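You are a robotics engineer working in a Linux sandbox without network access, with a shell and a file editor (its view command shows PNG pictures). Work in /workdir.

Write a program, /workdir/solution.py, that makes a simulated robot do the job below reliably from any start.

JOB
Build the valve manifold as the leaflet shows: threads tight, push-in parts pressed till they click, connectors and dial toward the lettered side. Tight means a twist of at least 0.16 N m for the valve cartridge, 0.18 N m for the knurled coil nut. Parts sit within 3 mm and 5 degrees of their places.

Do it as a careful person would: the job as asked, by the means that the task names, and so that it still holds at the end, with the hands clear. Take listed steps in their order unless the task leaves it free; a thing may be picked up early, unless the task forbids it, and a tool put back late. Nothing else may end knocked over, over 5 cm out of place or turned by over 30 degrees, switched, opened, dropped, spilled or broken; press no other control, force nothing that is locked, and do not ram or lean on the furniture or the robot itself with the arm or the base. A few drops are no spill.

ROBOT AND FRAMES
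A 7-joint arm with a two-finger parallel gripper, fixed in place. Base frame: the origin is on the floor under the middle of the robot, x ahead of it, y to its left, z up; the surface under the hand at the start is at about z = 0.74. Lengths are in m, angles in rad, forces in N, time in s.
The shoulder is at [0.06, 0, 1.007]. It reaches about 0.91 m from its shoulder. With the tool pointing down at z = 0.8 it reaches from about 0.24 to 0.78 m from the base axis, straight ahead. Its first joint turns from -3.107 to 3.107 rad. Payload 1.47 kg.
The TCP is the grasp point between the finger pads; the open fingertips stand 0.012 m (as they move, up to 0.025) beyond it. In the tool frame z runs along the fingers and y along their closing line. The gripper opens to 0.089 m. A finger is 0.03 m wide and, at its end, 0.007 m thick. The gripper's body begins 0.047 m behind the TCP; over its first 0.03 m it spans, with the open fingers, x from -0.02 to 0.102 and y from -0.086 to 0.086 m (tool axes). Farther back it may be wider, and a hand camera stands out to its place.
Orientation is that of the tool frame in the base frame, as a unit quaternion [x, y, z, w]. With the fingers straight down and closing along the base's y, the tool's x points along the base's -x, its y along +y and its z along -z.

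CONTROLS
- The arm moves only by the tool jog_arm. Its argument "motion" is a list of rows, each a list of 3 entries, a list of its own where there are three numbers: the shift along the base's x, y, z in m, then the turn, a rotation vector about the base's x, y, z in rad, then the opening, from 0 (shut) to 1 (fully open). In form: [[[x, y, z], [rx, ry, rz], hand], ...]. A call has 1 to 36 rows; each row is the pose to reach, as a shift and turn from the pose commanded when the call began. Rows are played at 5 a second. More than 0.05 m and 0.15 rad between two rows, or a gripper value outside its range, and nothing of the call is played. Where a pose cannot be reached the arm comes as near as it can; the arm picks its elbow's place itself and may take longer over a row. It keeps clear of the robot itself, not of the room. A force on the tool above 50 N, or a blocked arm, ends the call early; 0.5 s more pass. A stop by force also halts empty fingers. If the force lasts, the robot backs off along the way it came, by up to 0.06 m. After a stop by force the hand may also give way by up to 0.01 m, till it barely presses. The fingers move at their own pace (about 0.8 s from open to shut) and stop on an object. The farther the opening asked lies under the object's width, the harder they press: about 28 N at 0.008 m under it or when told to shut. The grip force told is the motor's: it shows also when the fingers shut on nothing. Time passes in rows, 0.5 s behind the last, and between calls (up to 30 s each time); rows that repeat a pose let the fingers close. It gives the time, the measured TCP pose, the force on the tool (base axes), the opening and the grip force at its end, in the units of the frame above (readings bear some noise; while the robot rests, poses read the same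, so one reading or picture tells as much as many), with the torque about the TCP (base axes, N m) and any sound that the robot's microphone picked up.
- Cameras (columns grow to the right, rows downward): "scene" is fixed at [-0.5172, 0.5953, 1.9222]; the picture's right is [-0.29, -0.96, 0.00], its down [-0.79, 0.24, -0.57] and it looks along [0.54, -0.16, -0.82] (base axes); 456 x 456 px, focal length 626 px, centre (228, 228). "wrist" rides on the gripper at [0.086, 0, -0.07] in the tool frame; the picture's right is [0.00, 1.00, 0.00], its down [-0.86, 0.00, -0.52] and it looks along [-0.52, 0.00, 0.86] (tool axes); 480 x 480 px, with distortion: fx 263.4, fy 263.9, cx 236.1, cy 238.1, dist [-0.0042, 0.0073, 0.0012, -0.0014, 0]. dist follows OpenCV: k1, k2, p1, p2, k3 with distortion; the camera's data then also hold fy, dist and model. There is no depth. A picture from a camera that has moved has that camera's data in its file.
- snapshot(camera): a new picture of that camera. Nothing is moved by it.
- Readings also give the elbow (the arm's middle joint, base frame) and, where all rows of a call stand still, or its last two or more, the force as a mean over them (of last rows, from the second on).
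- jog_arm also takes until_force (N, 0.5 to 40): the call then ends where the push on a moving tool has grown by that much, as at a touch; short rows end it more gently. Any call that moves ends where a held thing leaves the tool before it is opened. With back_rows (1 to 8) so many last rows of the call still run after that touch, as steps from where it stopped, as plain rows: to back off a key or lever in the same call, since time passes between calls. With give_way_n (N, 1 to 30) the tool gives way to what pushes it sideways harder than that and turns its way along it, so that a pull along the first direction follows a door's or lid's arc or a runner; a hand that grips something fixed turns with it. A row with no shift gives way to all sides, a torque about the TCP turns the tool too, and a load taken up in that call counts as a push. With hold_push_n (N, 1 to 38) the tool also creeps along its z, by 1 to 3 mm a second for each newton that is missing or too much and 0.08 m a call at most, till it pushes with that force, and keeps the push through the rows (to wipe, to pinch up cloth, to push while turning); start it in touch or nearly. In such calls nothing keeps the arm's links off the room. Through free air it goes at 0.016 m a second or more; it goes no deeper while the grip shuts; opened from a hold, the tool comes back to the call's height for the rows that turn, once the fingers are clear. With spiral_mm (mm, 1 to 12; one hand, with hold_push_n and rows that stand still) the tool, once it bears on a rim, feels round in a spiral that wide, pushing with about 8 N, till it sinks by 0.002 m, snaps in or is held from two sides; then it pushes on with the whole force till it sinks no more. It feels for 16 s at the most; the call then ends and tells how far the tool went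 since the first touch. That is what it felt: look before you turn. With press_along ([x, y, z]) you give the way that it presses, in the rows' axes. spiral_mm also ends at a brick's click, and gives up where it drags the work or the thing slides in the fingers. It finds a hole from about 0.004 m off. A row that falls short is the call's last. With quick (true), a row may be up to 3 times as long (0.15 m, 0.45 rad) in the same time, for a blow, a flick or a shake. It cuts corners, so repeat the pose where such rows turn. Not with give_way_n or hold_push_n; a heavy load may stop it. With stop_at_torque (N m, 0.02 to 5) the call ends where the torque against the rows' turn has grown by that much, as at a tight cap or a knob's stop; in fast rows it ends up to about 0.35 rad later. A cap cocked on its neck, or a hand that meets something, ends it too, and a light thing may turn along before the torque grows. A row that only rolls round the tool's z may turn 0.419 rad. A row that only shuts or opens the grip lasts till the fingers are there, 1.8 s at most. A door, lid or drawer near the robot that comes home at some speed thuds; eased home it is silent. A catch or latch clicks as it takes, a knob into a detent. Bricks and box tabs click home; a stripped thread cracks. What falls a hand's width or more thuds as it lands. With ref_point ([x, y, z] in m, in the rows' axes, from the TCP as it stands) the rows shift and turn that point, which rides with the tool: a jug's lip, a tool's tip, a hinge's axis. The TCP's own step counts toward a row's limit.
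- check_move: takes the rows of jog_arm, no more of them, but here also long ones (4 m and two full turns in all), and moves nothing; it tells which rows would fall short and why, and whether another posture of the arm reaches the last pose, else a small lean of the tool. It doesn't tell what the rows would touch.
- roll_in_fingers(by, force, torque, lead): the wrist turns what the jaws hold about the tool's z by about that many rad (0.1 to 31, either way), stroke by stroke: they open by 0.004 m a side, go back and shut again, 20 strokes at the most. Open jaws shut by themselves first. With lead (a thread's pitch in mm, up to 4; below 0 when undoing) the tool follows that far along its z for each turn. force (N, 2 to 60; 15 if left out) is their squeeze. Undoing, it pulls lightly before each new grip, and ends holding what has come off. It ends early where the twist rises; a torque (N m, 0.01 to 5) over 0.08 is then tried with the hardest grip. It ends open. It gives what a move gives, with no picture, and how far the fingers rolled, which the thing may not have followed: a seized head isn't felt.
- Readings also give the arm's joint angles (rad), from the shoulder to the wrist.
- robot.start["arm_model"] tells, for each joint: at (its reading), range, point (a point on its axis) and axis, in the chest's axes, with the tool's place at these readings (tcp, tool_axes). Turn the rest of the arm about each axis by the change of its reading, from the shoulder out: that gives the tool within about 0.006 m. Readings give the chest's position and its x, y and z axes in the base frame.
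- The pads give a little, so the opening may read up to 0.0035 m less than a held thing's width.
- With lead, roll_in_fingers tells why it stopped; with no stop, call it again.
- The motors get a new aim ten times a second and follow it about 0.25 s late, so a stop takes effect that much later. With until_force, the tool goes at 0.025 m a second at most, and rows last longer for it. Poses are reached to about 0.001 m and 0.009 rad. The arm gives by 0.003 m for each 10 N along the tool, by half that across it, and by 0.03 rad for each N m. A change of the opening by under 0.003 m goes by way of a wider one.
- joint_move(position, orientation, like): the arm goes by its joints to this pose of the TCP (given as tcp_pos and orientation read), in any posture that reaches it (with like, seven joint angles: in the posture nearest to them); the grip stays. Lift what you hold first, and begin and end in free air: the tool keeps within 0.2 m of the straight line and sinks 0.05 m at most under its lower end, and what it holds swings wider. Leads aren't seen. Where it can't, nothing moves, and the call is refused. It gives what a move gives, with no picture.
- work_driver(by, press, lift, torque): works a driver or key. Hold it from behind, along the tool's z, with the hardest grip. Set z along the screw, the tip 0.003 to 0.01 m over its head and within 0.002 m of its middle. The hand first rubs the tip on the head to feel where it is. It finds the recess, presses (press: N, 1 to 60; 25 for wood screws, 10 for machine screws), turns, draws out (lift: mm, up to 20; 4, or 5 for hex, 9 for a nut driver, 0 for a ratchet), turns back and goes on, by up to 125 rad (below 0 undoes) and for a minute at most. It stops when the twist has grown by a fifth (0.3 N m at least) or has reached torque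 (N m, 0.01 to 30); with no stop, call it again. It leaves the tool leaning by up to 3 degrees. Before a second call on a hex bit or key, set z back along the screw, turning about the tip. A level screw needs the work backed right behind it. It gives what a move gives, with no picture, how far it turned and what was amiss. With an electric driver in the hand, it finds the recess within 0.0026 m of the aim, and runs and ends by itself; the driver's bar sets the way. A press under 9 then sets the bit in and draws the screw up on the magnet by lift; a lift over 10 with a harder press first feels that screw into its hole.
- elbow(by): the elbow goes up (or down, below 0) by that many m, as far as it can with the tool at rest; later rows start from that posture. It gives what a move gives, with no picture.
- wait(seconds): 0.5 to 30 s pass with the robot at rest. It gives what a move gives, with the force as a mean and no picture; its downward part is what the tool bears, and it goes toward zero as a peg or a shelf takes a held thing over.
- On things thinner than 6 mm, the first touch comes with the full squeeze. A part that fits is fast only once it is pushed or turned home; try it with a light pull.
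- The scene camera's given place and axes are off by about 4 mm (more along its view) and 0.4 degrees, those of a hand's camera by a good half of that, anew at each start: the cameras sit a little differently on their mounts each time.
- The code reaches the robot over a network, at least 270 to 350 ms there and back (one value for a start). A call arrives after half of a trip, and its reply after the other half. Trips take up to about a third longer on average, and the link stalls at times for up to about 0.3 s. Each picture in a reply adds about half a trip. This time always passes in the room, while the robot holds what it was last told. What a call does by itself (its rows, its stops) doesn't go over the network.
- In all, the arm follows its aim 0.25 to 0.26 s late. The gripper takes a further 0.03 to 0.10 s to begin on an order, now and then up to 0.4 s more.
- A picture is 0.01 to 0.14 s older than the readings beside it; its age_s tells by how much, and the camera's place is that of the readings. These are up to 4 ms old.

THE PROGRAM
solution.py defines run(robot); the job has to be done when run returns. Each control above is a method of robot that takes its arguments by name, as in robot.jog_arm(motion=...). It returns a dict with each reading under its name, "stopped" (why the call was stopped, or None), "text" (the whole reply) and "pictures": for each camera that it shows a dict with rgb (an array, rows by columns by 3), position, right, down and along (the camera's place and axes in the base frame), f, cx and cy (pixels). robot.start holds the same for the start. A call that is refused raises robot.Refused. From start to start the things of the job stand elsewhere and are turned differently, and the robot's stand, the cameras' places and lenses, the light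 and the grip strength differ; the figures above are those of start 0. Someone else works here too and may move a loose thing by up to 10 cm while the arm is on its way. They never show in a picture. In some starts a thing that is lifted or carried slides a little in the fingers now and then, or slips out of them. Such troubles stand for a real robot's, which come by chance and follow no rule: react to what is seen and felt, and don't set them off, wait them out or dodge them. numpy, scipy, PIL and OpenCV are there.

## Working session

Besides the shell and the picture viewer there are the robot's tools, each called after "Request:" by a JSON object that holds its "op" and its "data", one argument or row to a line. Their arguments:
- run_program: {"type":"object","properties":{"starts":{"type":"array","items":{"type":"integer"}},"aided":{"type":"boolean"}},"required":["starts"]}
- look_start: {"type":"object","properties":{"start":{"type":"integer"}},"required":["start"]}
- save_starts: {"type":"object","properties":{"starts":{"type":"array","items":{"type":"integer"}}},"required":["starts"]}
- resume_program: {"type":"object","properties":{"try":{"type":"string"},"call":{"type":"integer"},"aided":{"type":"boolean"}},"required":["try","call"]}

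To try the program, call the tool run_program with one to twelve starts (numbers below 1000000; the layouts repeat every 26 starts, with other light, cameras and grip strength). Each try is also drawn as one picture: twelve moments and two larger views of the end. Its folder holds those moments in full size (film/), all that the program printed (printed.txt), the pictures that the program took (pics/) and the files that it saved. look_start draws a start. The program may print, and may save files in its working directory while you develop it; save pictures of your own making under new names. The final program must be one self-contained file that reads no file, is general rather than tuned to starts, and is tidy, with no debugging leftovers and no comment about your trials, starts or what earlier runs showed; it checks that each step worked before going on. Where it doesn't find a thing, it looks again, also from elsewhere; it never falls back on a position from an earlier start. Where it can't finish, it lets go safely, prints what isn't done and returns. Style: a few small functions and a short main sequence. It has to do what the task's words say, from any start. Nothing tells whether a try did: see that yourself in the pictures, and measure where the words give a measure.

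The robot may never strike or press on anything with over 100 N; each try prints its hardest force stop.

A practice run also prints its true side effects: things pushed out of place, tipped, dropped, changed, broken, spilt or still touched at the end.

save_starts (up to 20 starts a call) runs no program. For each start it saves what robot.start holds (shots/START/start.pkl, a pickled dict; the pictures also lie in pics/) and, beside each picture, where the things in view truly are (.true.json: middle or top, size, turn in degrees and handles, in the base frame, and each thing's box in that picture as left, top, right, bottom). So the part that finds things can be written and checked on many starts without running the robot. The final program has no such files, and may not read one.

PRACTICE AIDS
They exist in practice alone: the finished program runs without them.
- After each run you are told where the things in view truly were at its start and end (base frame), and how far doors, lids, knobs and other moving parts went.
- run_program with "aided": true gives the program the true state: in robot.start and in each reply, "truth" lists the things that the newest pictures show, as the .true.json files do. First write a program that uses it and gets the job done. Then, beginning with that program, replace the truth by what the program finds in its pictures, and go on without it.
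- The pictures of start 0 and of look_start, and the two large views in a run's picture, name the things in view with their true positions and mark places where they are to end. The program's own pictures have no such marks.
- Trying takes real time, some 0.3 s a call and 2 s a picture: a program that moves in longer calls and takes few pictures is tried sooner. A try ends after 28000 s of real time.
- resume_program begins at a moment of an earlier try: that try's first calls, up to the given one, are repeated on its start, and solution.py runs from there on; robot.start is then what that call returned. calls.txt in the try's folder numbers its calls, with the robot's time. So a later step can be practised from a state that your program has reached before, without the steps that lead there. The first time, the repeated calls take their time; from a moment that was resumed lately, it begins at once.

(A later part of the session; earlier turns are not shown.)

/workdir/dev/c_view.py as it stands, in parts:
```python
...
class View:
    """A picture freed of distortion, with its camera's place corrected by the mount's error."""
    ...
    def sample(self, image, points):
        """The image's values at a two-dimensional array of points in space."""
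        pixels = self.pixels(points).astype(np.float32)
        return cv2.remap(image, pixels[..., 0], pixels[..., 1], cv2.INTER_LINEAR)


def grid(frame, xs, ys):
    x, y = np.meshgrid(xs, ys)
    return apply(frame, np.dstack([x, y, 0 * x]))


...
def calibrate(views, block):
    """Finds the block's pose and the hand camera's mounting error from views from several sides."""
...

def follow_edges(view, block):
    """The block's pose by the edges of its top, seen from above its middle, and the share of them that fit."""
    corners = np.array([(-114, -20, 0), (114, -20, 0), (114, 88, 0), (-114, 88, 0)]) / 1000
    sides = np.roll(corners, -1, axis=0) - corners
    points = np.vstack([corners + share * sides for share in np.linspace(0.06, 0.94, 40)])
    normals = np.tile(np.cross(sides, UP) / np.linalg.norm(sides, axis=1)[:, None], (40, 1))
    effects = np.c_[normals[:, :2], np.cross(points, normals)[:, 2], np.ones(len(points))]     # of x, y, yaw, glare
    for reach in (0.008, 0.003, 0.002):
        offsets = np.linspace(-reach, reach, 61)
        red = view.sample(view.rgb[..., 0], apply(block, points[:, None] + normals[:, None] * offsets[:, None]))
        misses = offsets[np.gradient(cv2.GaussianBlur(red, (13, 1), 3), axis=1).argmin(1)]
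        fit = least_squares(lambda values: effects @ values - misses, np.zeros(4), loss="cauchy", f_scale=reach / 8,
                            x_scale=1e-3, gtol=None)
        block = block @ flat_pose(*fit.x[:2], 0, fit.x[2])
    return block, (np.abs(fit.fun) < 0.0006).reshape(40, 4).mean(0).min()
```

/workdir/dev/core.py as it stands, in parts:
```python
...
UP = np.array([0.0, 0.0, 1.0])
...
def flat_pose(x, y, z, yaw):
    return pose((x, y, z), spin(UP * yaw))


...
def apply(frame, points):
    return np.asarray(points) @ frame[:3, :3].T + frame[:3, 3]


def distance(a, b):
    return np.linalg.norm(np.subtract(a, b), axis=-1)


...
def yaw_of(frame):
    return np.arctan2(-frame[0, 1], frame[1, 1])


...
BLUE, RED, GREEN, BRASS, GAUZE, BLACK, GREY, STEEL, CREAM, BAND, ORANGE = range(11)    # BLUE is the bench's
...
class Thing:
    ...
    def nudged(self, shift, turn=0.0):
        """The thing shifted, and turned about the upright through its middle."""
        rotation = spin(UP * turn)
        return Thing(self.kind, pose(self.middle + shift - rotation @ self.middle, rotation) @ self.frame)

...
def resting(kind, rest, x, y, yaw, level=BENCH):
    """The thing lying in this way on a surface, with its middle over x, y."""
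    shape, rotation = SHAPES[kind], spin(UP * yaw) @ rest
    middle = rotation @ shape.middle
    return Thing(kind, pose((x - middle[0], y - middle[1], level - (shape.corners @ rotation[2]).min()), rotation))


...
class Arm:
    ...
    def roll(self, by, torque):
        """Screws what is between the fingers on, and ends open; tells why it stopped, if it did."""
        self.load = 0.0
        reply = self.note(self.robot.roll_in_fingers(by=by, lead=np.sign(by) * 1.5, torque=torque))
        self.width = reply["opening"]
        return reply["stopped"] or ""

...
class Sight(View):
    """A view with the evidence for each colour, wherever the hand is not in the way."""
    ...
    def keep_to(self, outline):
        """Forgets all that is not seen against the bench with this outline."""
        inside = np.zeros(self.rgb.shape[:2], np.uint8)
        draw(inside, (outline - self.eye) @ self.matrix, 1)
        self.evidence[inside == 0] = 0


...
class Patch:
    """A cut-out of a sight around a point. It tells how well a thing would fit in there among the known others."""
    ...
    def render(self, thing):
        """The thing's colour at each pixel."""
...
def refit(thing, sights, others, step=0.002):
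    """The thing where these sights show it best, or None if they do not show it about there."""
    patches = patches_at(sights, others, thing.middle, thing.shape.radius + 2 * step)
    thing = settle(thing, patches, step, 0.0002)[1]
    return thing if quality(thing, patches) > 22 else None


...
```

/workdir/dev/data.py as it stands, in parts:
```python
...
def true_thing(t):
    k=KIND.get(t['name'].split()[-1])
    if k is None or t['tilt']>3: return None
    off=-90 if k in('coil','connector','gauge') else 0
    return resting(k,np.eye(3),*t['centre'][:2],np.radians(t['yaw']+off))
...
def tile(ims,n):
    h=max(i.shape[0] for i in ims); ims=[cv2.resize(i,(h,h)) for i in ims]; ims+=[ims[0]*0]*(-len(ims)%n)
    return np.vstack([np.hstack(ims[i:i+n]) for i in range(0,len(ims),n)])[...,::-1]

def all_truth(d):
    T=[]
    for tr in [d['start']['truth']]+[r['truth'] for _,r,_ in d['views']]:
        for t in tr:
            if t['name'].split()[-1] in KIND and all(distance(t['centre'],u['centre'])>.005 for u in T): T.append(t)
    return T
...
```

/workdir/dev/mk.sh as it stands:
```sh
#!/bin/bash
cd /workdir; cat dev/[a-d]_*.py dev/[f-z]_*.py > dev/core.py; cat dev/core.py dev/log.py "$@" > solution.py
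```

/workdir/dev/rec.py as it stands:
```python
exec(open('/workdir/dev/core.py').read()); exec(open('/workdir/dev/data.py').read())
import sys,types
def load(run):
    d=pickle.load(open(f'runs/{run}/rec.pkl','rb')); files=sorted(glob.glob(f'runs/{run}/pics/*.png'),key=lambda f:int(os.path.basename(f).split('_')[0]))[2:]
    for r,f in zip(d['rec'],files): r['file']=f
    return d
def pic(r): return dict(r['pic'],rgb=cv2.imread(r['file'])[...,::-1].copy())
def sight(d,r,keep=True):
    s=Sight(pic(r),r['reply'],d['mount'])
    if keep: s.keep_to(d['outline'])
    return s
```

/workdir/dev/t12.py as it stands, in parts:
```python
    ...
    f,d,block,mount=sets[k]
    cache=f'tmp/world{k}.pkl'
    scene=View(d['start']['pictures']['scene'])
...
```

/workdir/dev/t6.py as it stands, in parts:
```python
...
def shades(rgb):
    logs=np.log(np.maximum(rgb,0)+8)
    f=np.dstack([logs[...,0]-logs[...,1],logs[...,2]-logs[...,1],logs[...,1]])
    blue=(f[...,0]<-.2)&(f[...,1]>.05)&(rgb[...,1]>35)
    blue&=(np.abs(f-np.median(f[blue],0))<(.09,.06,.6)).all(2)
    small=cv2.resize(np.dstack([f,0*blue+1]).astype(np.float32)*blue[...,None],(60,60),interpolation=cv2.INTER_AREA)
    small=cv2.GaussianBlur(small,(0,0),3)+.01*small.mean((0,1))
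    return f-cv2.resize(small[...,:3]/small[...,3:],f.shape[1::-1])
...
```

View /workdir/tmp/a.png

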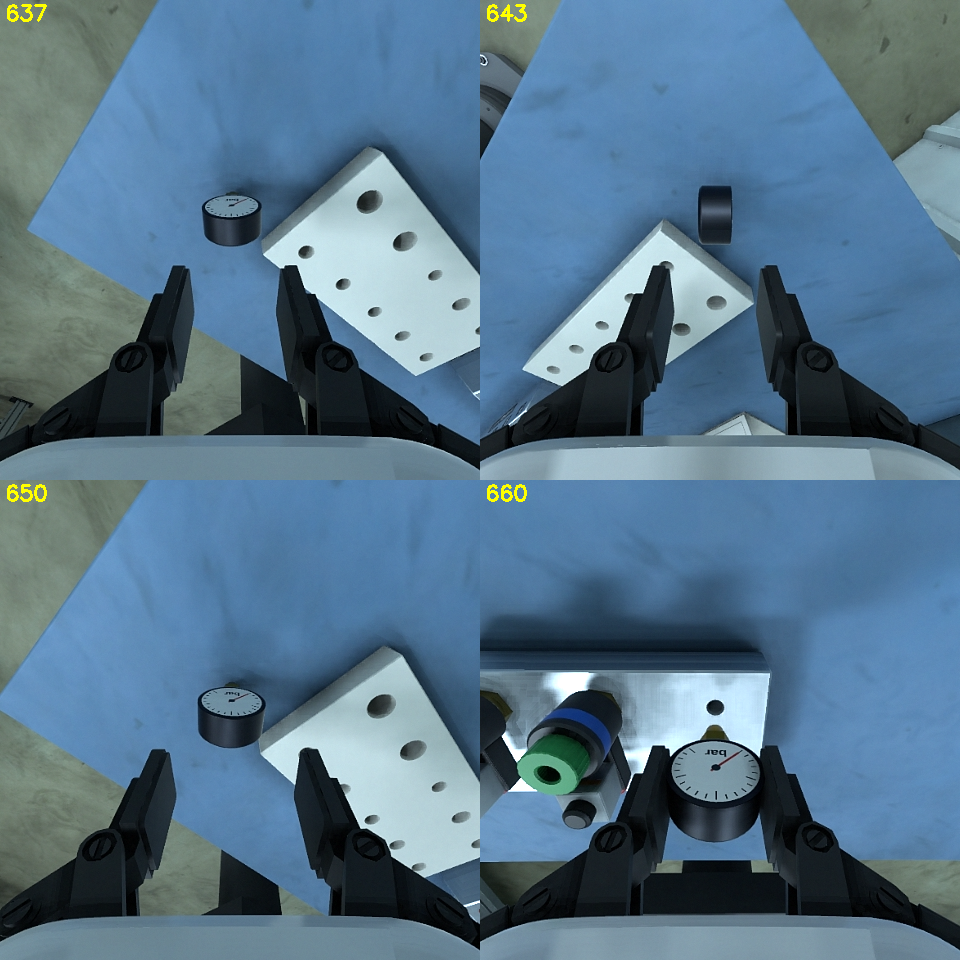

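```bash
cd /workdir; grep -hE "^FIT|feel_in|standing_proud|PROUD|screw_home|drop_in|press_home" runs/015_start13/log.txt | grep -v "jog<jog" | sed -e 's/ r [-0-9]* [-0-9]* [-0-9]* F/ F/; s/T \[[^]]*\] //; s/the force on the tool changed by as much as was asked/FORCE/; s/stopped in row/row/; s/jog<//' | cut -c1-260 | head -120
```

```text
FIT strainer 5
  #45  110.8 feel_to<feel_in<fit [0.5623, 0.1575, 0.8139] e 0.2 1.1 5.3 F [2.0, 1.9, -0.1] w 0.0169 27.4 row 5: FORCE 
  #46  122.9 feel_in<fit [0.5639, 0.1575, 0.8075] e 0.0 0.0 0.0 F [-1.69, 0.46, 7.32] w 0.0169 28.1 row 4: it sank and bears again, or is held from two sides {'the tool went since the first touch': [0.0012, 0.0001, 0.0002]}
  #47  124.2 grip<let_go<drop_in [0.564, 0.1576, 0.8074] e 0.1 0.1 -0.1 F [-0.39, 0.09, 0.39] w 0.0315 0.0  
  #48  125.7 drop_in<fit [0.5624, 0.156, 0.8097] e 0.3 -0.4 0.1 F [-0.05, -0.07, 0.0] w 0.0315 0.1  
  #49  127.2 grip<drop_in<fit [0.5624, 0.156, 0.8097] e 0.3 -0.4 0.1 F [-0.17, -0.14, 0.04] w 0.0 22.5  
FIT strainer 6
  #79  176.2 feel_to<feel_in<fit [0.5637, 0.0828, 0.8091] e 0.6 0.4 0.1 F [-0.2, 0.1, -0.6] w 0.0167 28.4  
  #80  177.5 grip<let_go<drop_in [0.5638, 0.0825, 0.8094] e 0.7 0.1 0.4 F [-0.02, -0.14, 0.14] w 0.0315 0.1  
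  #81  179.0 drop_in<fit [0.5636, 0.0824, 0.8105] e 0.5 0.0 0.5 F [-0.1, 0.04, -0.13] w 0.0315 0.1  
  #82  180.5 grip<drop_in<fit [0.5636, 0.0824, 0.8104] e 0.5 0.0 0.4 F [0.24, 0.06, -0.35] w 0.0 22.5  
FIT cartridge 5
  #105  227.4 feel_to<feel_in<fit [0.5632, 0.1579, 0.8151] e -0.1 0.9 6.1 F [-1.1, 0.0, 0.6] w 0.0259 27.5 row 8: FORCE 
  #106  296.5 roll<screw_home<fit [0.5632, 0.158, 0.8111] e 0.0 0.0 0.0 F [0.12, 0.08, -0.2] w 0.0402 0.1 the twist at the wrist rose to the torque asked for {'fingers rolled': 18.169, 'strokes': 8}
  #107  298.1 standing_proud<screw_home<fit [0.5633, 0.1568, 0.8853] e 0.0 -0.7 0.0 F [-0.4, -0.4, -0.1] w 0.0402 0.0  
  #108  299.7 grip<standing_proud<screw_home [0.5632, 0.1569, 0.8852] e -0.1 -0.6 -0.1 F [-0.11, -0.04, 0.04] w 0.0 22.7  
  #109  301.9 feel_to<standing_proud<screw_home [0.5643, 0.1565, 0.8668] e 1.0 -1.0 4.5 F [-1.0, 0.2, 0.1] w 0.0 22.6 row 6: FORCE 
  #110  303.0 rise<standing_proud<screw_home [0.563, 0.1565, 0.8868] e -1.3 0.0 0.0 F [-0.6, 0.7, 0.2] w 0.0 22.0  
PROUD 1.5
  #111  304.5 grip<screw_home<fit [0.5637, 0.1571, 0.8869] e -0.6 0.6 0.1 F [-0.07, -0.22, 0.22] w 0.0401 0.0  
  #112  306.9 screw_home<fit [0.5619, 0.1568, 0.8124] e -1.4 -0.2 -0.1 F [0.6, 0.7, -0.1] w 0.0401 0.0  
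  #113  318.6 roll<screw_home<fit [0.5628, 0.1578, 0.8124] e 0.0 0.0 0.0 F [0.21, 0.16, -0.21] w 0.0407 0.1 the twist at the wrist rose to the torque asked for {'fingers rolled': 0.0, 'strokes': 2}
  #114  320.3 standing_proud<screw_home<fit [0.5632, 0.1578, 0.8865] e -0.1 0.3 1.2 F [1.4, -0.5, 0.1] w 0.0407 0.0  
  #115  321.8 grip<standing_proud<screw_home [0.5632, 0.158, 0.8863] e -0.1 0.5 1.0 F [-0.1, -0.26, 0.17] w 0.0002 17.7  
  #116  324.1 feel_to<standing_proud<screw_home [0.5634, 0.1574, 0.8667] e 0.1 -0.1 4.4 F [0.1, 0.0, 0.6] w 0.0002 17.7 row 6: FORCE 
  #117  325.2 rise<standing_proud<screw_home [0.5617, 0.157, 0.8855] e -1.7 -0.4 -1.2 F [0.3, 0.3, -1.3] w 0.0002 17.7  
PROUD 1.4
FIT cartridge 6
  #170  426.2 feel_to<feel_in<fit [0.563, 0.0812, 0.8242] e -0.7 0.5 15.5 F [-0.5, 1.3, -1.3] w 0.0258 27.6 row 6: FORCE 
  #171  429.3 feel_in<fit [0.5626, 0.0818, 0.815] e 0.0 0.0 0.0 F [-1.87, 1.5, 4.05] w 0.0258 27.5 row 4: it sank and bears again, or is held from two sides {'the tool went since the first touch': [-0.0006, 0.0003, -0.0091]}
  #172  499.6 roll<screw_home<fit [0.5624, 0.0826, 0.8109] e 0.0 0.0 0.0 F [-0.09, 0.05, -0.02] w 0.0406 0.1 the twist at the wrist rose to the torque asked for {'fingers rolled': 18.343, 'strokes': 8}
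  #173  501.2 standing_proud<screw_home<fit [0.5629, 0.0824, 0.8856] e -0.3 0.9 0.3 F [-0.3, 0.3, 0.1] w 0.0406 0.0  
  #174  502.7 grip<standing_proud<screw_home [0.5631, 0.082, 0.8859] e -0.1 0.5 0.6 F [0.09, -0.01, -0.12] w 0.0 19.1  
  #175  505.0 feel_to<standing_proud<screw_home [0.5631, 0.0813, 0.8666] e -0.1 -0.2 4.3 F [-0.6, 0.1, 0.4] w 0.0 19.7 row 6: FORCE 
  #176  506.0 rise<standing_proud<screw_home [0.563, 0.0821, 0.8859] e -0.1 0.8 -0.7 F [-1.0, 0.4, -0.2] w 0.0 20.2  
PROUD 1.3
FIT poppet 3
  #198  553.2 feel_to<feel_in<fit [0.5015, 0.0339, 0.8132] e -0.2 0.4 4.9 F [0.1, -0.2, 0.0] w 0.0133 27.7 row 6: FORCE 
  #199  556.0 feel_in<fit [0.5004, 0.0338, 0.8074] e 0.0 0.0 0.0 F [-1.99, -0.12, 6.07] w 0.0133 28.0 row 4: it sank and bears again, or is held from two sides {'the tool went since the first touch': [-0.0012, 0.0, -0.0062]}
  #200  557.3 grip<let_go<drop_in [0.5003, 0.0338, 0.8073] e -0.1 0.0 -0.1 F [0.25, 0.22, 0.21] w 0.0283 0.1  
  #201  558.8 drop_in<fit [0.5016, 0.0332, 0.8086] e -0.1 -0.3 -0.7 F [0.13, -0.05, 0.09] w 0.0283 0.0  
  #202  560.3 grip<drop_in<fit [0.5015, 0.0332, 0.8085] e -0.2 -0.3 -0.8 F [0.23, -0.13, 0.09] w 0.0 20.5  
FIT poppet 4
  #224  603.5 feel_to<feel_in<fit [0.4976, -0.0123, 0.8133] e -0.7 0.2 5.2 F [-1.3, 0.0, -0.2] w 0.0138 27.7 row 6: FORCE 
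  #225  611.4 feel_in<fit [0.4962, -0.0126, 0.8074] e 0.0 0.0 0.0 F [-1.99, 0.2, 7.0] w 0.0138 27.7 row 4: it sank and bears again, or is held from two sides {'the tool went since the first touch': [-0.0016, -0.0004, 0.0004]}
  #226  612.9 grip<let_go<drop_in [0.4962, -0.0126, 0.8074] e 0.0 0.0 0.0 F [0.03, 0.01, 0.08] w 0.0283 0.1  
  #227  614.4 drop_in<fit [0.4979, -0.0125, 0.8088] e -0.4 0.0 -0.3 F [0.21, -0.27, -0.01] w 0.0283 0.1  
  #228  616.0 grip<drop_in<fit [0.4978, -0.0125, 0.8087] e -0.5 0.0 -0.4 F [0.01, -0.13, 0.07] w 0.0001 20.4  
FIT bung 3
  #251  662.0 feel_to<feel_in<fit [0.4998, 0.0338, 0.8146] e -0.3 -0.1 5.9 F [1.9, 0.4, -4.1] w 0.0206 27.5 row 6: FORCE 
  #252  671.9 feel_in<fit [0.4994, 0.0337, 0.808] e 0.0 0.0 0.0 F [-1.16, -0.2, 7.89] w 0.0205 28.2 row 4: it sank and bears again, or is held from two sides {'the tool went since the first touch': [-0.0007, -0.0003, -0.0061], 'heard': 'snap'}
  #253  673.4 grip<let_go<press_home [0.4994, 0.0337, 0.808] e 0.0 0.0 0.0 F [-0.35, 0.12, 0.23] w 0.0357 0.0  
FIT bung 4
  #276  719.2 feel_to<feel_in<fit [0.502, -0.0139, 0.8195] e 0.6 -0.4 10.2 F [-1.1, 0.1, 0.3] w 0.0208 27.8 row 5: FORCE 
  #277  725.2 feel_in<fit [0.4999, -0.012, 0.8082] e 0.0 0.0 0.0 F [-1.71, -0.1, 8.81] w 0.0208 28.4 row 4: it sank and bears again, or is held from two sides {'the tool went since the first touch': [-0.0021, 0.0019, -0.0113], 'heard': 'snap'}
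  #278  726.5 grip<let_go<press_home [0.4998, -0.012, 0.8082] e -0.1 0.0 0.0 F [0.04, -0.28, 0.13] w 0.0355 0.1  
FIT stopper 0
  #309  783.0 feel_to<feel_in<fit [0.5005, 0.172, 0.81] e 1.0 0.9 0.8 F [0.9, 0.6, 0.4] w 0.0189 28.0  {'heard': 'snap'}
  #310  784.5 grip<let_go<press_home [0.5004, 0.172, 0.8109] e 0.9 0.9 1.7 F [0.03, 0.38, -0.65] w 0.0338 0.1  
FIT stopper 1
  #362  877.7 feel_to<feel_in<fit [0.5006, 0.126, 0.8097] e -0.6 -0.3 1.1 F [-2.5, 0.8, 1.6] w 0.019 27.7  {'heard': 'snap'}
  #363  879.2 grip<let_go<press_home [0.5018, 0.1261, 0.809] e 0.6 -0.2 0.4 F [-0.6, 0.03, 0.17] w 0.0338 0.1  
FIT stopper 2
  #440 1014.3 feel_to<feel_in<fit [0.5012, 0.0801, 0.8093] e 0.9 0.7 0.5 F [-1.4, 2.6, 0.6] w 0.0193 28.0  {'heard': 'snap'}
  #441 1015.6 grip<let_go<press_home [0.502, 0.0786, 0.8095] e 1.7 -0.8 0.7 F [-0.24, 0.46, 0.53] w 0.0336 0.0  
FIT coil 5
  #471 1065.0 feel_to<feel_in<fit [0.5634, 0.1586, 0.8847] e 0.8 0.1 46.7 F [0.6, -0.1, -2.0] w 0.038 27.6 row 5: FORCE 
  #472 1070.7 feel_in<fit [0.5611, 0.157, 0.8384] e 0.0 0.0 0.0 F [-0.99, -0.85, 0.63] w 0.038 28.3 row 4: it sank and bears again, or is held from two sides {'the tool went since the first touch': [-0.002, -0.0015, -0.0381]}
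FIT coil 6
  #501 1121.1 feel_to<feel_in<fit [0.5636, 0.0806, 0.8763] e -0.4 -0.1 38.3 F [0.8, -0.7, -2.2] w 0.0379 27.9 row 7: FORCE 
  #502 1126.0 feel_in<fit [0.562, 0.0812, 0.8386] e 0.0 0.0 0.0 F [-0.98, 0.38, 1.01] w 0.0379 27.4 row 4: it sank and bears again, or is held from two sides {'the tool went since the first touch': [-0.0011, -0.0001, -0.0363]}
FIT nut 5
  #542 1201.3 feel_to<feel_in<fit [0.5642, 0.158, 0.8689] e -0.8 0.1 7.7 F [0.8, -0.5, 0.7] w 0.028 27.6 row 6: FORCE 
  #543 1263.3 roll<screw_home<fit [0.563, 0.1577, 0.8649] e 0.0 0.0 0.0 F [0.01, 0.22, 0.1] w 0.0421 0.0  {'fingers rolled': 18.5, 'strokes': 7}
  #544 1264.5 screw_home<fit [0.565, 0.158, 0.8641] e -0.0 0.1 -0.6 F [-0.4, -0.1, -1.1] w 0.0421 0.1  
  #545 1332.0 roll<screw_home<fit [0.5631, 0.1576, 0.8614] e 0.0 0.0 0.0 F [0.09, -0.07, 0.04] w 0.0425 0.1 the twist at the wrist rose to the torque asked for {'fingers rolled': 13.945, 'strokes': 7}
  #546 1333.3 standing_proud<screw_home<fit [0.5623, 0.1587, 0.894] e -1.0 1.2 0.2 F [0.3, 0.6, 1.0] w 0.0425 0.0  
  #547 1334.9 grip<standing_proud<screw_home [0.5623, 0.1588, 0.8942] e -1.0 1.3 0.4 F [-0.21, 0.1, 0.22] w 0.0 22.8  
  #548 1337.2 feel_to<standing_proud<screw_home [0.5633, 0.158, 0.8735] e 0.0 0.5 2.7 F [-0.5, -0.4, 0.8] w 0.0 22.6 row 6: FORCE 
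  #549 1338.2 rise<standing_proud<screw_home [0.5637, 0.1574, 0.8934] e 0.4 -0.6 -0.1 F [0.0, -0.5, 0.2] w 0.0 22.4  
PROUD -0.3
FIT nut 6
  #573 1378.7 feel_to<feel_in<fit [0.564, 0.0821, 0.8691] e -0.0 0.4 7.8 F [0.6, -0.3, 0.8] w 0.028 27.7 row 5: FORCE 
  #574 1440.8 roll<screw_home<fit [0.5623, 0.0815, 0.8659] e 0.0 0.0 0.0 F [0.03, 0.08, -0.07] w 0.0415 0.1  {'fingers rolled': 18.675, 'strokes': 7}
  #575 1441.9 screw_home<fit [0.5636, 0.0812, 0.8644] e -0.4 -0.5 -0.4 F [-0.2, 0.2, -0.3] w 0.0415 0.1  
  #576 1507.9 roll<screw_home<fit [0.5622, 0.0818, 0.8614] e 0.0 0.0 0.0 F [0.12, 0.33, 0.05] w 0.0412 0.0 the twist at the wrist rose to the torque asked for {'fingers rolled': 13.509, 'strokes': 7}
  #577 1509.2 standing_proud<screw_home<fit [0.562, 0.0811, 0.8934] e -1.2 -0.4 -0.4 F [-0.3, 0.1, -0.1] w 0.0412 0.0  
  #578 1510.6 grip<standing_proud<screw_home [0.5621, 0.0811, 0.8933] e -1.1 -0.4 -0.5 F [0.07, 0.07, 0.02] w 0.0 15.2  
  #579 1513.0 feel_to<standing_proud<screw_home [0.5631, 0.0808, 0.8735] e -0.1 -0.7 2.7 F [-0.9, -0.2, 0.8] w 0.0 15.2 row 6: FORCE 
  #580 1514.0 rise<standing_proud<screw_home [0.5618, 0.0804, 0.8938] e -1.3 -0.4 0.3 F [0.2, 0.9, -0.6] w 0.0 15.1  
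PROUD -0.3
FIT connector 5
  #604 1560.4 feel_to<feel_in<fit [0.5276, 0.1564, 0.8551] e -0.8 -0.6 6.9 F [-0.6, -0.4, -0.9] w 0.0261 28.4 row 6: FORCE 
  #605 1564.3 feel_in<fit [0.5277, 0.1562, 0.8476] e 0.0 0.0 0.0 F [-3.21, -1.61, 9.87] w 0.0261 28.1 row 4: it sank and bears again, or is held from two sides {'the tool went since the first touch': [-0.0001, -0.0001, -0.006], 'heard': 'snap'}
  #606 1565.8 grip<let_go<press_home [0.5277, 0.1562, 0.8476] e 0.0 0.0 0.0 F [0.12, -0.12, -0.01] w 0.0405 0.0  
FIT connector 6
  #629 1608.2 feel_to<feel_in<fit [0.5305, 0.0812, 0.8549] e 0.2 -0.4 8.0 F [0.0, 0.3, 0.4] w 0.0261 28.1 row 6: FORCE 
  #630 1620.4 feel_in<fit [0.5276, 0.0778, 0.847] e 0.0 0.0 0.0 F [-1.88, 0.03, 8.29] w 0.0261 27.7 row 4: it sank and bears again, or is held from two sides {'the tool went since the first touch': [-0.003, -0.0035, -0.008], 'heard': 'snap'}
  #631 1621.7 grip<let_go<press_home [0.5276, 0.0778, 0.847] e 0.0 0.0 0.0 F [0.19, -0.04, -0.34] w 0.041 0.0  
FIT gauge 7
  #663 1676.9 feel_to<feel_in<fit [0.5632, 0.0005, 0.8383] e 0.1 0.4 11.2 F [-0.2, 0.0, -1.6] w 0.0425 27.8 row 6: FORCE 
  #664 1680.4 feel_in<fit [0.562, 0.0017, 0.8275] e 0.0 0.0 0.0 F [-3.23, 1.9, 6.52] w 0.0425 26.7 row 4: it sank and bears again, or is held from two sides {'the tool went since the first touch': [-0.001, 0.0005, -0.0009], 'heard': 'snap'}
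  #665 1681.9 grip<let_go<press_home [0.562, 0.0017, 0.8275] e 0.0 0.0 0.0 F [0.0, 0.32, 0.04] w 0.0575 0.0  
```

```bash
cd /workdir; dev/mk.sh; cat > dev/t19.py <<'E'
exec(open('/workdir/dev/rec.py').read())
sets=pickle.load(open('tmp/sets.pkl','rb')); ims=[]
for k in (0,2,8,9):
    f,d,block,mount=sets[k]
    V=[View(r['pictures']['wrist']) for t,r,_ in d['views'] if t in('cal','survey')]
    b,m,e=calibrate(V,block)
    im=V[1].sample(V[1].rgb,grid(b,np.arange(-.13,.13,.0004),np.arange(.105,-.04,-.0004)))
    im=np.clip(im*1.2,0,255).astype(np.uint8)
    for x in (-114,114):
        for y in (-20,88): cv2.drawMarker(im,(int((x+130)/.4),int((105-y)/.4)),(255,0,255),0,10)
    ims.append(im)
cv2.imwrite('tmp/a.png',np.vstack([np.hstack(ims[:2]),np.hstack(ims[2:])])[...,::-1])
E
OMP_NUM_THREADS=1 python dev/t19.py
```

```text
(no output)
```

View /workdir/tmp/a.png

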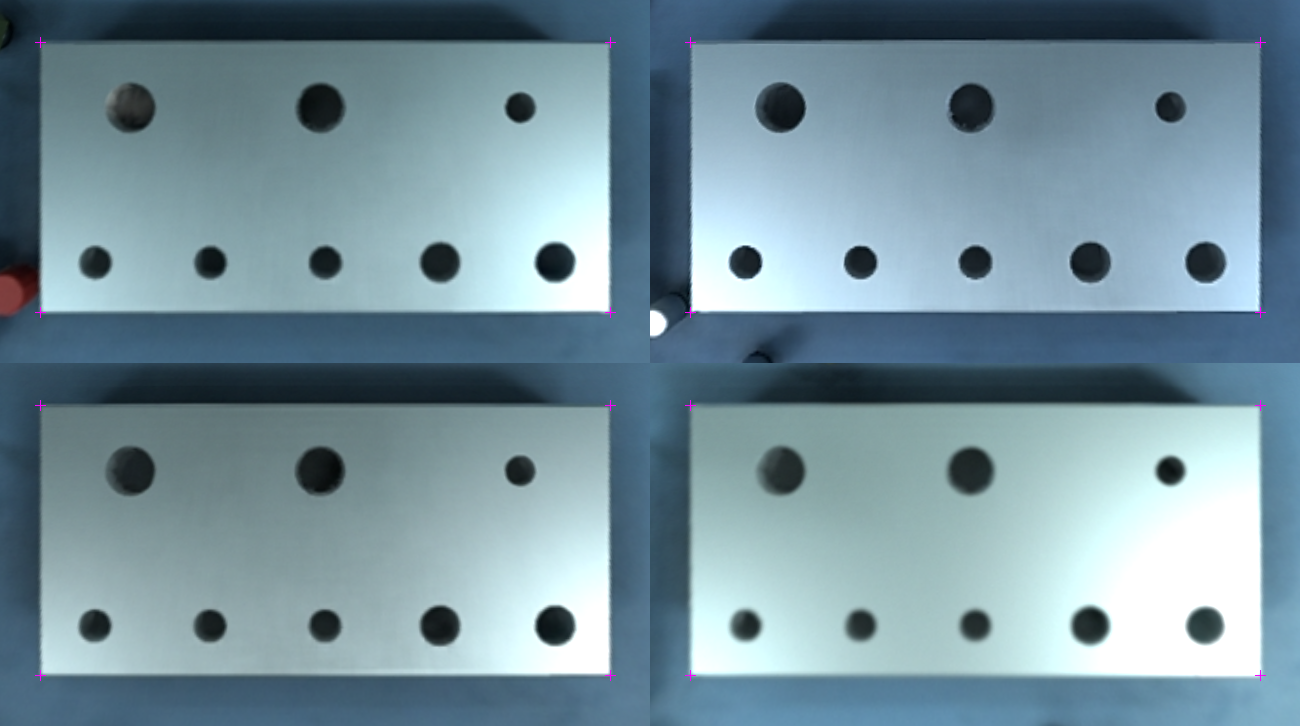

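```bash
cd /workdir; cat > dev/t19.py <<'E'
exec(open('/workdir/dev/rec.py').read())
sets=pickle.load(open('tmp/sets.pkl','rb')); ims=[]
for k in range(12):
    f,d,block,mount=sets[k]
    V=[View(r['pictures']['wrist']) for t,r,_ in d['views'] if t in('cal','survey')]
    b,m,e=calibrate(V,block); view=V[1]
    corners = np.array([(-114, -20, 0), (114, -20, 0), (114, 88, 0), (-114, 88, 0)]) / 1000
    sides = np.roll(corners, -1, axis=0) - corners
    points = np.vstack([corners + share * sides for share in np.linspace(0.06, 0.94, 40)])
    normals = np.tile(np.cross(sides, UP) / np.linalg.norm(sides, axis=1)[:, None], (40, 1))
    offsets = np.linspace(-.003, .003, 61)
    red = view.sample(view.rgb[..., 0], apply(b, points[:, None] + normals[:, None] * offsets[:, None]))
    misses = 1000*offsets[np.gradient(cv2.GaussianBlur(red, (13, 1), 3), axis=1).argmin(1)].reshape(40,4)
    print(f[-16:-9],np.median(misses,0).round(2),misses.std(0).round(2), view.lens[0,0].round(1), (view.eye-b[:3,3]).round(3))
    if k==8: print(misses.T.round(1))
E
OMP_NUM_THREADS=1 python dev/t19.py
```

```text
_start1 [-0.4 -0.4  1.   0. ] [0.2  0.12 0.43 0.12] 263.4 [0.052 0.05  0.222]
start11 [-0.4 -0.2  0.9 -0.1] [0.19 0.15 0.5  0.12] 263.4 [0.05  0.053 0.218]
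start13 [-0.5 -0.1  1.2 -0.3] [0.21 0.15 0.53 0.13] 263.4 [ 0.072 -0.001  0.221]
start15 [-0.6 -0.2  1.  -0.2] [0.29 0.14 0.44 0.15] 263.4 [ 0.075 -0.001  0.225]
start17 [-0.4 -0.1  1.  -0.1] [0.24 0.15 0.44 0.18] 263.4 [0.05  0.05  0.219]
start18 [-0.5 -0.2  1.   0. ] [0.2  0.13 0.54 0.19] 263.4 [0.072 0.002 0.218]
_start2 [-0.25 -0.2   0.9  -0.2 ] [0.23 0.12 0.48 0.12] 263.4 [0.07  0.002 0.219]
start21 [-0.7 -0.2  1.1  0.1] [0.28 0.19 0.6  0.16] 263.4 [0.051 0.051 0.221]
start24 [-0.2 -0.4  1.  -0.1] [0.22 0.12 0.42 0.1 ] 263.4 [0.048 0.051 0.217]
[[-0.8 -0.7 -0.4 -0.3 -0.2 -0.2 -0.2 -0.2 -0.2 -0.2 -0.2 -0.2 -0.2 -0.3
  -0.2 -0.2 -0.2 -0.2 -0.2 -0.1 -0.1 -0.1 -0.1 -0.1 -0.1 -0.1 -0.1 -0.1
  -0.1 -0.1 -0.1 -0.1 -0.1 -0.1 -0.1 -0.1 -0.1 -0.8 -0.8 -0.8]
 [-0.4 -0.2 -0.2 -0.4 -0.4 -0.3 -0.5 -0.5 -0.4 -0.3 -0.2 -0.2 -0.2 -0.4
  -0.4 -0.4 -0.3 -0.2 -0.2 -0.5 -0.6 -0.4 -0.4 -0.4 -0.4 -0.5 -0.5 -0.5
  -0.4 -0.5 -0.5 -0.5 -0.5 -0.5 -0.7 -0.3 -0.4 -0.5 -0.5 -0.5]
 [-0.4 -0.4 -0.4 -0.5  1.1  1.   1.   1.   1.1  1.   1.   1.   1.   1.
   1.   1.   1.   1.   1.   1.   1.   1.   1.   1.   1.   1.   1.   1.
   1.   1.   0.9  0.9  0.9  0.9  0.8  0.8  0.8  0.8  0.8  0.8]
 [-0.1 -0.2 -0.1 -0.2 -0.1 -0.1 -0.1 -0.1  0.   0.   0.  -0.1 -0.1 -0.1
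   0.  -0.1 -0.1 -0.1 -0.1 -0.2 -0.1  0.1  0.1 -0.1  0.  -0.1 -0.2 -0.2
   0.   0.  -0.1 -0.3  0.   0.  -0.1 -0.3  0.1  0.1 -0.2 -0.3]]
_start4 [-0.1  -0.1   1.1   0.05] [0.18 0.11 0.42 0.14] 263.4 [0.071 0.001 0.218]
_start7 [-0.4  0.   1.2 -0.3] [0.23 0.12 0.44 0.14] 263.4 [0.05  0.05  0.213]
_start9 [-0.4 -0.2  1.1 -0.2] [0.14 0.16 0.46 0.14] 263.4 [0.049 0.051 0.218]
```

```bash
cd /workdir; python - <<'E'
s=open('dev/c_view.py').read()
i=s.index("\n\n\ndef follow_edges")
s=s[:i].rstrip()+'''


def edge_offsets(view, block, reach):
    """How far out the edge of the block's top is seen at points all round it, and how its x, y and yaw bear on that."""
    corners = np.array([(-114, -20, 0), (114, -20, 0), (114, 88, 0), (-114, 88, 0)]) / 1000
    sides = np.roll(corners, -1, axis=0) - corners
    points = np.vstack([corners + share * sides for share in np.linspace(0.06, 0.94, 40)])
    normals = np.tile(np.cross(sides, UP) / np.linalg.norm(sides, axis=1)[:, None], (40, 1))
    offsets = np.linspace(-reach, reach, 61)
    red = view.sample(view.rgb[..., 0], apply(block, points[:, None] + normals[:, None] * offsets[:, None]))
    return (offsets[np.gradient(cv2.GaussianBlur(red, (13, 1), 3), axis=1).argmin(1)],
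            np.c_[normals[:, :2], np.cross(points, normals)[:, 2]])


def follow_edges(view, block, usual):
    """The block's pose near this one at which its edges have their usual offsets, or None if there is none."""
    for reach in (0.01, 0.004, 0.0025):
        offsets, effects = edge_offsets(view, block, reach)
        fit = least_squares(lambda values: effects @ values + usual - offsets, np.zeros(3), loss="cauchy",
                            f_scale=reach / 8, x_scale=1e-3, gtol=None)
        block = block @ flat_pose(*fit.x[:2], 0, fit.x[2])
    return block if (np.abs(fit.fun) < 0.0006).reshape(-1, 2).mean(0).min() > 0.45 else None
'''
open('dev/c_view.py','w').write(s)
E
dev/mk.sh; cat > dev/t17.py <<'E'
exec(open('/workdir/dev/rec.py').read())
sets=pickle.load(open('tmp/sets.pkl','rb')); rng=np.random.default_rng(0)
def show(b,q):
    if q is None: return 'None'.center(17)
    rel=np.linalg.inv(b)@q; return '%5.1f %5.1f %5.1f'%(*(rel[:2,3]*1000),np.degrees(yaw_of(rel)))
for k,(f,d,block,mount) in enumerate(sets):
    V=[View(r['pictures']['wrist']) for t,r,_ in d['views'] if t in('cal','survey')]
    b,m,e=calibrate(V,block); out=[]; usual=edge_offsets(V[1],b,.0025)[0]
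    o,W,F=pickle.load(open(f'tmp/world{k}.pkl','rb')); others=[Thing(*t) for t in W[1:]+F]
    t,r,a=d['views'][1]; S=Sight(r['pictures']['wrist'],a,m); S.keep_to(o)
    for off in ((.004,-.003,.02),(.02,0,0)):
        out.append(show(b,follow_edges(V[1],b@flat_pose(off[0],off[1],0,off[2]),usual)))
    for off in ((0,0,0),(.02,0,0),(.07,.07,.3),(0,-.1,-.3),(-.1,0,.5)):
        t=refit(Thing('block',b@flat_pose(off[0],off[1],0,off[2])),[S],others,.032); out.append(show(b,t and t.frame))
    print(f[-16:-9],*out,sep=' |')
E
OMP_NUM_THREADS=1 python dev/t17.py
```

```text
_start1 | -0.0   0.0  -0.0 |       None       |  0.9   0.3  -0.2 |  0.9   0.3  -0.2 |  0.7   0.3  -0.3 |  0.3   0.2  -0.2 |  0.2   0.2  -0.3
start11 | -0.0  -0.0   0.0 |       None       | -0.0   0.0   0.0 | -0.0   0.0   0.0 |  0.4   0.1   0.1 |  0.5  -0.0   0.1 |  0.5   0.0   0.1
start13 |  0.0   0.0  -0.0 |       None       |  1.4   0.0   0.3 |  1.4   0.0   0.3 | -0.3   0.3   0.1 | -0.3   0.2   0.1 | -0.3   0.0   0.4
start15 | -0.0   0.0   0.0 |       None       | -1.0   0.0  -0.0 | -1.0   0.0  -0.0 |  0.5   0.6  -0.3 | -0.4  -0.0   0.3 |  0.8   0.3  -0.3
start17 | -0.0  -0.0   0.0 |       None       |  0.3   0.0   0.0 |  0.3   0.0   0.0 |  0.3   0.1  -0.1 |  0.3   0.3  -0.2 |  0.2   0.2  -0.3
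start18 | -0.0   0.0   0.0 |       None       | -0.2   0.0   0.0 | -0.2  -0.0   0.0 |  1.3  -0.5   0.4 |  0.2   0.7  -0.4 |  0.5  -0.0   0.1
_start2 | -0.0  -0.0   0.0 |       None       |  0.5   0.0   0.0 |  0.5   0.0   0.0 |  0.3   0.1  -0.1 |  0.1   0.5  -0.2 |  1.3   0.2  -0.1
start21 |  0.0  -0.0   0.0 |       None       |  0.3   0.0  -0.0 |  0.3   0.0  -0.0 | -0.1   0.4   0.1 |  0.4   0.2  -0.1 |  0.4  -0.1   0.1
start24 | -0.0  -0.0   0.0 |       None       | -0.0   0.0   0.0 |  0.0  -0.0   0.0 | -0.0   0.5  -0.3 |  0.1   0.2  -0.2 |  0.2   0.4  -0.3
_start4 |  0.0  -0.0   0.0 |       None       |  0.1   0.0   0.2 |  0.1   0.0   0.2 |  0.3   0.1  -0.1 |  0.1   0.5  -0.1 |  0.3   0.0   0.4
_start7 | -0.0  -0.0  -0.0 |       None       |  0.0   0.2   0.0 |  0.0   0.2   0.0 | -0.1   0.3   0.1 | -0.8   0.7  -0.4 | -0.6   0.2   0.1
_start9 |  0.0   0.0   0.0 |       None       |  0.0   0.0   0.0 |  0.0   0.0   0.0 |  1.0   0.2  -0.1 |  0.7   0.3  -0.4 |  0.7   0.4  -0.3
```

```bash
cd /workdir; cat > dev/t20.py <<'E'
exec(open('/workdir/dev/rec.py').read())
np.set_printoptions(precision=2,suppress=True,linewidth=200)
def contrast(thing,sight):
    p=Patch(sight,[]); lab=p.render(thing)*sight.evidence.any(2)
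    host,mark,ch=(BLACK,CREAM,2) if thing.kind=='gauge' else (GREY,ORANGE,0)
    if (lab==mark).sum()<8 or (lab==host).sum()<20: return None
    v=sight.shades[...,ch]; return '%.2f/%.2f(%d)'%(v[lab==mark].mean()-np.median(v[lab==host]),np.quantile(v[cv2.dilate((lab==mark).astype(np.uint8),np.ones((5,5)))>0],.85)-np.median(v[lab==host]),(lab==mark).sum())
def report(th,S):
    turn=np.pi if th.kind=='gauge' else np.pi/2
    print(' ',th.kind[:4],'ok ',*filter(None,[contrast(th,s) for s in S])); print('       bad',*filter(None,[contrast(th.nudged(0,turn) if th.kind!='gauge' else Thing('gauge',th.frame@flat_pose(0,0,0,turn)),s) for s in S]))
d=load('015_start13')
for ns in ((637,643,650),):
    S=[sight(d,r) for r in d['rec'] if r['n'] in ns]; report(resting('gauge',np.eye(3),.4614,.558,np.radians(47)),S)
for bore in (5,6):
    R=[r for r in d['rec'] if r['step']==('connector',bore) and 'fit'!=r['who'][-3:] or r['step']==('connector',bore) and 'pick' in r['who']]
    S=[sight(d,r) for r in R]; c=[Thing(*t) for t in R[-1]['things'] if t[0]=='connector']
    th=min(c,key=lambda t:distance(t.middle,R[-1]['reply']['tcp_pos'])); report(th,S)
sets=pickle.load(open('tmp/sets.pkl','rb'))
for k,(f,d,block,mount) in enumerate(sets):
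    S=[Sight(r['pictures']['wrist'],a,mount) for tag,r,a in d['views'] if tag in('survey','cal')]; print(f[-16:-9])
    block,mount,e=calibrate(S,block)
    for t in all_truth(d):
        th=true_thing(t)
        if th and th.kind in('gauge','connector'):
            th=refit(th,S,[]) or th; report(th,S)
E
OMP_NUM_THREADS=1 python dev/t20.py
```

```text
  gaug ok  0.75/1.01(1036) 0.83/1.09(1497)
       bad
  conn ok  0.19/0.22(93) 0.20/0.21(108)
       bad -0.01/-0.00(93) -0.06/-0.00(37)
  conn ok  0.15/0.17(85) 0.11/0.10(52) 0.24/0.28(144)
       bad -0.02/0.01(56) -0.07/-0.04(81)
_start1
  conn ok  0.21/0.22(39) 0.22/0.24(12) 0.21/0.20(20) 0.16/0.16(29) 0.10/0.10(31)
       bad -0.02/0.02(37) 0.06/0.12(11) -0.02/0.04(21) -0.03/0.03(24) -0.04/0.02(30) -0.08/-0.01(34)
  conn ok  0.27/0.29(61) 0.23/0.23(48) 0.26/0.30(39)
       bad -0.01/0.07(53) -0.04/0.01(32)
start11
  conn ok  0.24/0.28(65) 0.22/0.23(58) 0.05/0.05(50) 0.19/0.21(35) 0.14/0.15(37) 0.05/0.05(33)
       bad -0.08/-0.04(29) -0.07/-0.04(62) -0.06/-0.04(107) -0.07/0.02(15) -0.06/0.01(20) -0.08/-0.01(32)
  conn ok  0.27/0.31(105) 0.24/0.27(61) -0.01/0.02(11) 0.02/0.05(16) 0.11/0.12(26) 0.16/0.18(51)
       bad -0.04/0.01(30) -0.02/-0.00(76) -0.01/0.02(32) 0.01/0.02(28) -0.00/0.01(40) -0.02/0.00(40)
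start13
  conn ok  0.05/0.06(39) 0.13/0.15(59) 0.14/0.16(90) 0.09/0.09(27) 0.11/0.11(31) 0.09/0.09(45) 0.04/0.03(45)
       bad -0.04/-0.01(86) -0.05/0.01(39) 0.03/0.06(25) 0.01/0.04(28) -0.01/0.03(21) -0.06/0.01(25)
  conn ok  0.26/0.28(96) 0.24/0.26(60) 0.18/0.18(26) 0.17/0.19(30) 0.18/0.17(32) 0.14/0.14(40) 0.03/0.03(27)
       bad -0.07/0.00(26) -0.02/0.03(21) 0.01/0.07(14) 0.02/0.06(15) -0.00/0.04(14) -0.02/0.02(16) -0.06/0.00(28)
start15
  conn ok  0.24/0.26(78) 0.23/0.27(31) 0.12/0.12(22) 0.12/0.11(28) 0.14/0.14(34) 0.10/0.10(46) 0.05/0.05(49)
       bad -0.00/0.02(40) 0.03/0.08(22) 0.01/0.04(26) -0.01/0.05(29) -0.07/0.01(20) -0.02/-0.01(57)
  conn ok  0.24/0.24(37) 0.18/0.19(25) 0.19/0.18(27) 0.16/0.16(29) 0.05/0.06(30) -0.02/0.01(23)
       bad -0.02/0.01(31) -0.02/0.05(18) -0.04/0.03(21) -0.03/0.03(25) -0.06/-0.00(25) -0.04/0.01(32)
start17
  conn ok  0.23/0.26(52) 0.18/0.18(26) 0.19/0.20(31) 0.17/0.17(38) 0.14/0.15(42) 0.05/0.05(35)
       bad -0.02/0.10(13) -0.03/0.08(12) -0.03/0.08(13) -0.06/0.03(16) -0.11/-0.02(35)
  conn ok  0.02/0.06(28) 0.10/0.12(14) 0.08/0.12(11) 0.06/0.10(14) 0.01/0.03(39)
       bad -0.01/0.00(80) 0.01/0.03(67) 0.02/0.04(24) 0.01/0.04(32) 0.00/0.02(40) -0.02/0.01(45) -0.07/-0.00(38)
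start18
  conn ok  0.25/0.29(108) 0.22/0.25(57) 0.06/0.06(25) 0.18/0.18(31) 0.18/0.19(35) 0.14/0.13(36) 0.00/0.02(24)
       bad -0.05/-0.02(82) -0.07/0.02(30) -0.05/0.01(13) -0.05/0.03(17) -0.07/0.02(17) -0.06/0.01(19) -0.05/0.00(25)
  conn ok  0.10/0.10(28) 0.10/0.10(17) 0.08/0.07(19) 0.05/0.06(16) -0.01/0.04(22) -0.01/0.03(18)
       bad 0.01/0.03(45) 0.02/0.07(22) 0.01/0.05(29) 0.01/0.03(27) 0.00/0.03(42) -0.02/0.01(42)
_start2
  conn ok  0.21/0.23(81) 0.16/0.16(50) 0.05/0.05(12) 0.12/0.12(19) 0.10/0.10(22) 0.08/0.08(35) 0.04/0.04(41)
       bad -0.02/0.01(43) 0.00/0.02(44) 0.01/0.05(25) 0.01/0.04(28) 0.00/0.04(29) -0.00/0.03(28)
  conn ok  -0.01/0.03(35) 0.07/0.09(10) 0.03/0.07(13) -0.02/0.01(23)
       bad -0.00/0.01(108) -0.00/0.01(58) 0.02/0.05(25) 0.02/0.04(32) 0.01/0.02(35) -0.01/0.01(38) -0.05/-0.00(28)
start21
  conn ok  0.19/0.21(90) 0.16/0.17(45) 0.12/0.13(18) 0.10/0.10(27) 0.10/0.10(26) 0.09/0.09(37) -0.01/0.01(27)
       bad -0.04/-0.00(40) -0.00/0.03(38) 0.04/0.08(21) 0.02/0.06(25) 0.00/0.06(29) -0.04/0.04(28)
  conn ok  0.19/0.22(51) 0.16/0.17(64) 0.16/0.17(40) 0.01/0.07(10) 0.04/0.08(17) 0.06/0.08(20) 0.06/0.07(30) 0.03/0.04(55)
       bad -0.06/0.00(57) -0.04/-0.00(45) -0.03/0.00(24) 0.04/0.06(32) 0.01/0.05(31) -0.01/0.03(36) -0.06/0.01(35) -0.02/0.02(23)
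start24
  conn ok  0.21/0.23(94) 0.22/0.22(60) 0.26/0.29(62) 0.19/0.19(27) 0.18/0.19(35) 0.16/0.17(40) 0.11/0.12(44) -0.01/0.02(31)
       bad -0.07/-0.05(75) -0.07/-0.02(38) 0.02/0.08(14) 0.02/0.06(12) -0.04/0.03(14) -0.08/0.00(21) -0.07/-0.03(58)
  conn ok  0.25/0.28(84) 0.15/0.15(24) 0.18/0.17(23) 0.15/0.15(33) 0.16/0.16(39) 0.12/0.13(57) 0.06/0.05(8)
       bad -0.02/0.05(18) 0.04/0.08(17) 0.01/0.07(16) 0.02/0.06(17) -0.02/0.04(10) -0.05/0.01(19) -0.02/-0.00(76)
_start4
  conn ok  0.07/0.07(53) 0.18/0.20(80) 0.18/0.19(31) 0.16/0.17(32) 0.14/0.15(42) 0.10/0.11(44)
       bad -0.01/-0.00(132) -0.02/0.01(33) -0.04/0.04(9) -0.02/0.02(16) -0.02/0.01(36) -0.01/-0.00(85)
  conn ok  0.16/0.17(40) 0.13/0.13(22) 0.13/0.14(25) 0.10/0.11(30) 0.07/0.07(32) -0.06/-0.00(23)
       bad 0.01/0.06(35) 0.03/0.08(16) 0.04/0.08(22) 0.00/0.05(24) -0.01/0.03(32) -0.02/0.01(26)
_start7
  conn ok  0.24/0.25(56) 0.18/0.18(23) 0.19/0.20(24) 0.20/0.20(29) 0.18/0.18(40) 0.11/0.11(54)
       bad -0.02/0.01(36) -0.00/0.06(21) 0.01/0.08(20) -0.01/0.05(25) -0.03/0.02(24) -0.07/0.00(22)
  conn ok  -0.02/0.02(44) 0.08/0.08(26) 0.16/0.18(61) 0.20/0.20(33) 0.18/0.20(31) 0.14/0.17(38) 0.05/0.05(27)
       bad -0.02/0.00(71) -0.02/-0.00(70) -0.02/0.01(47) -0.01/0.07(12) -0.02/0.05(18) -0.03/0.02(22) -0.03/0.01(39)
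_start9
  conn ok  0.15/0.16(15) 0.18/0.20(25) 0.20/0.20(29) 0.20/0.19(28) 0.12/0.12(30) 0.01/0.06(24)
       bad -0.01/0.01(71) -0.01/0.06(18) -0.02/0.06(19) -0.02/0.04(30) -0.03/0.01(37) -0.04/-0.01(63)
  conn ok  0.14/0.14(27) 0.11/0.12(16) 0.11/0.11(18) 0.10/0.09(19) 0.05/0.07(20)
       bad 0.02/0.05(38) 0.04/0.08(21) 0.02/0.08(30) 0.01/0.06(31) 0.00/0.04(39) -0.04/0.02(40)
```

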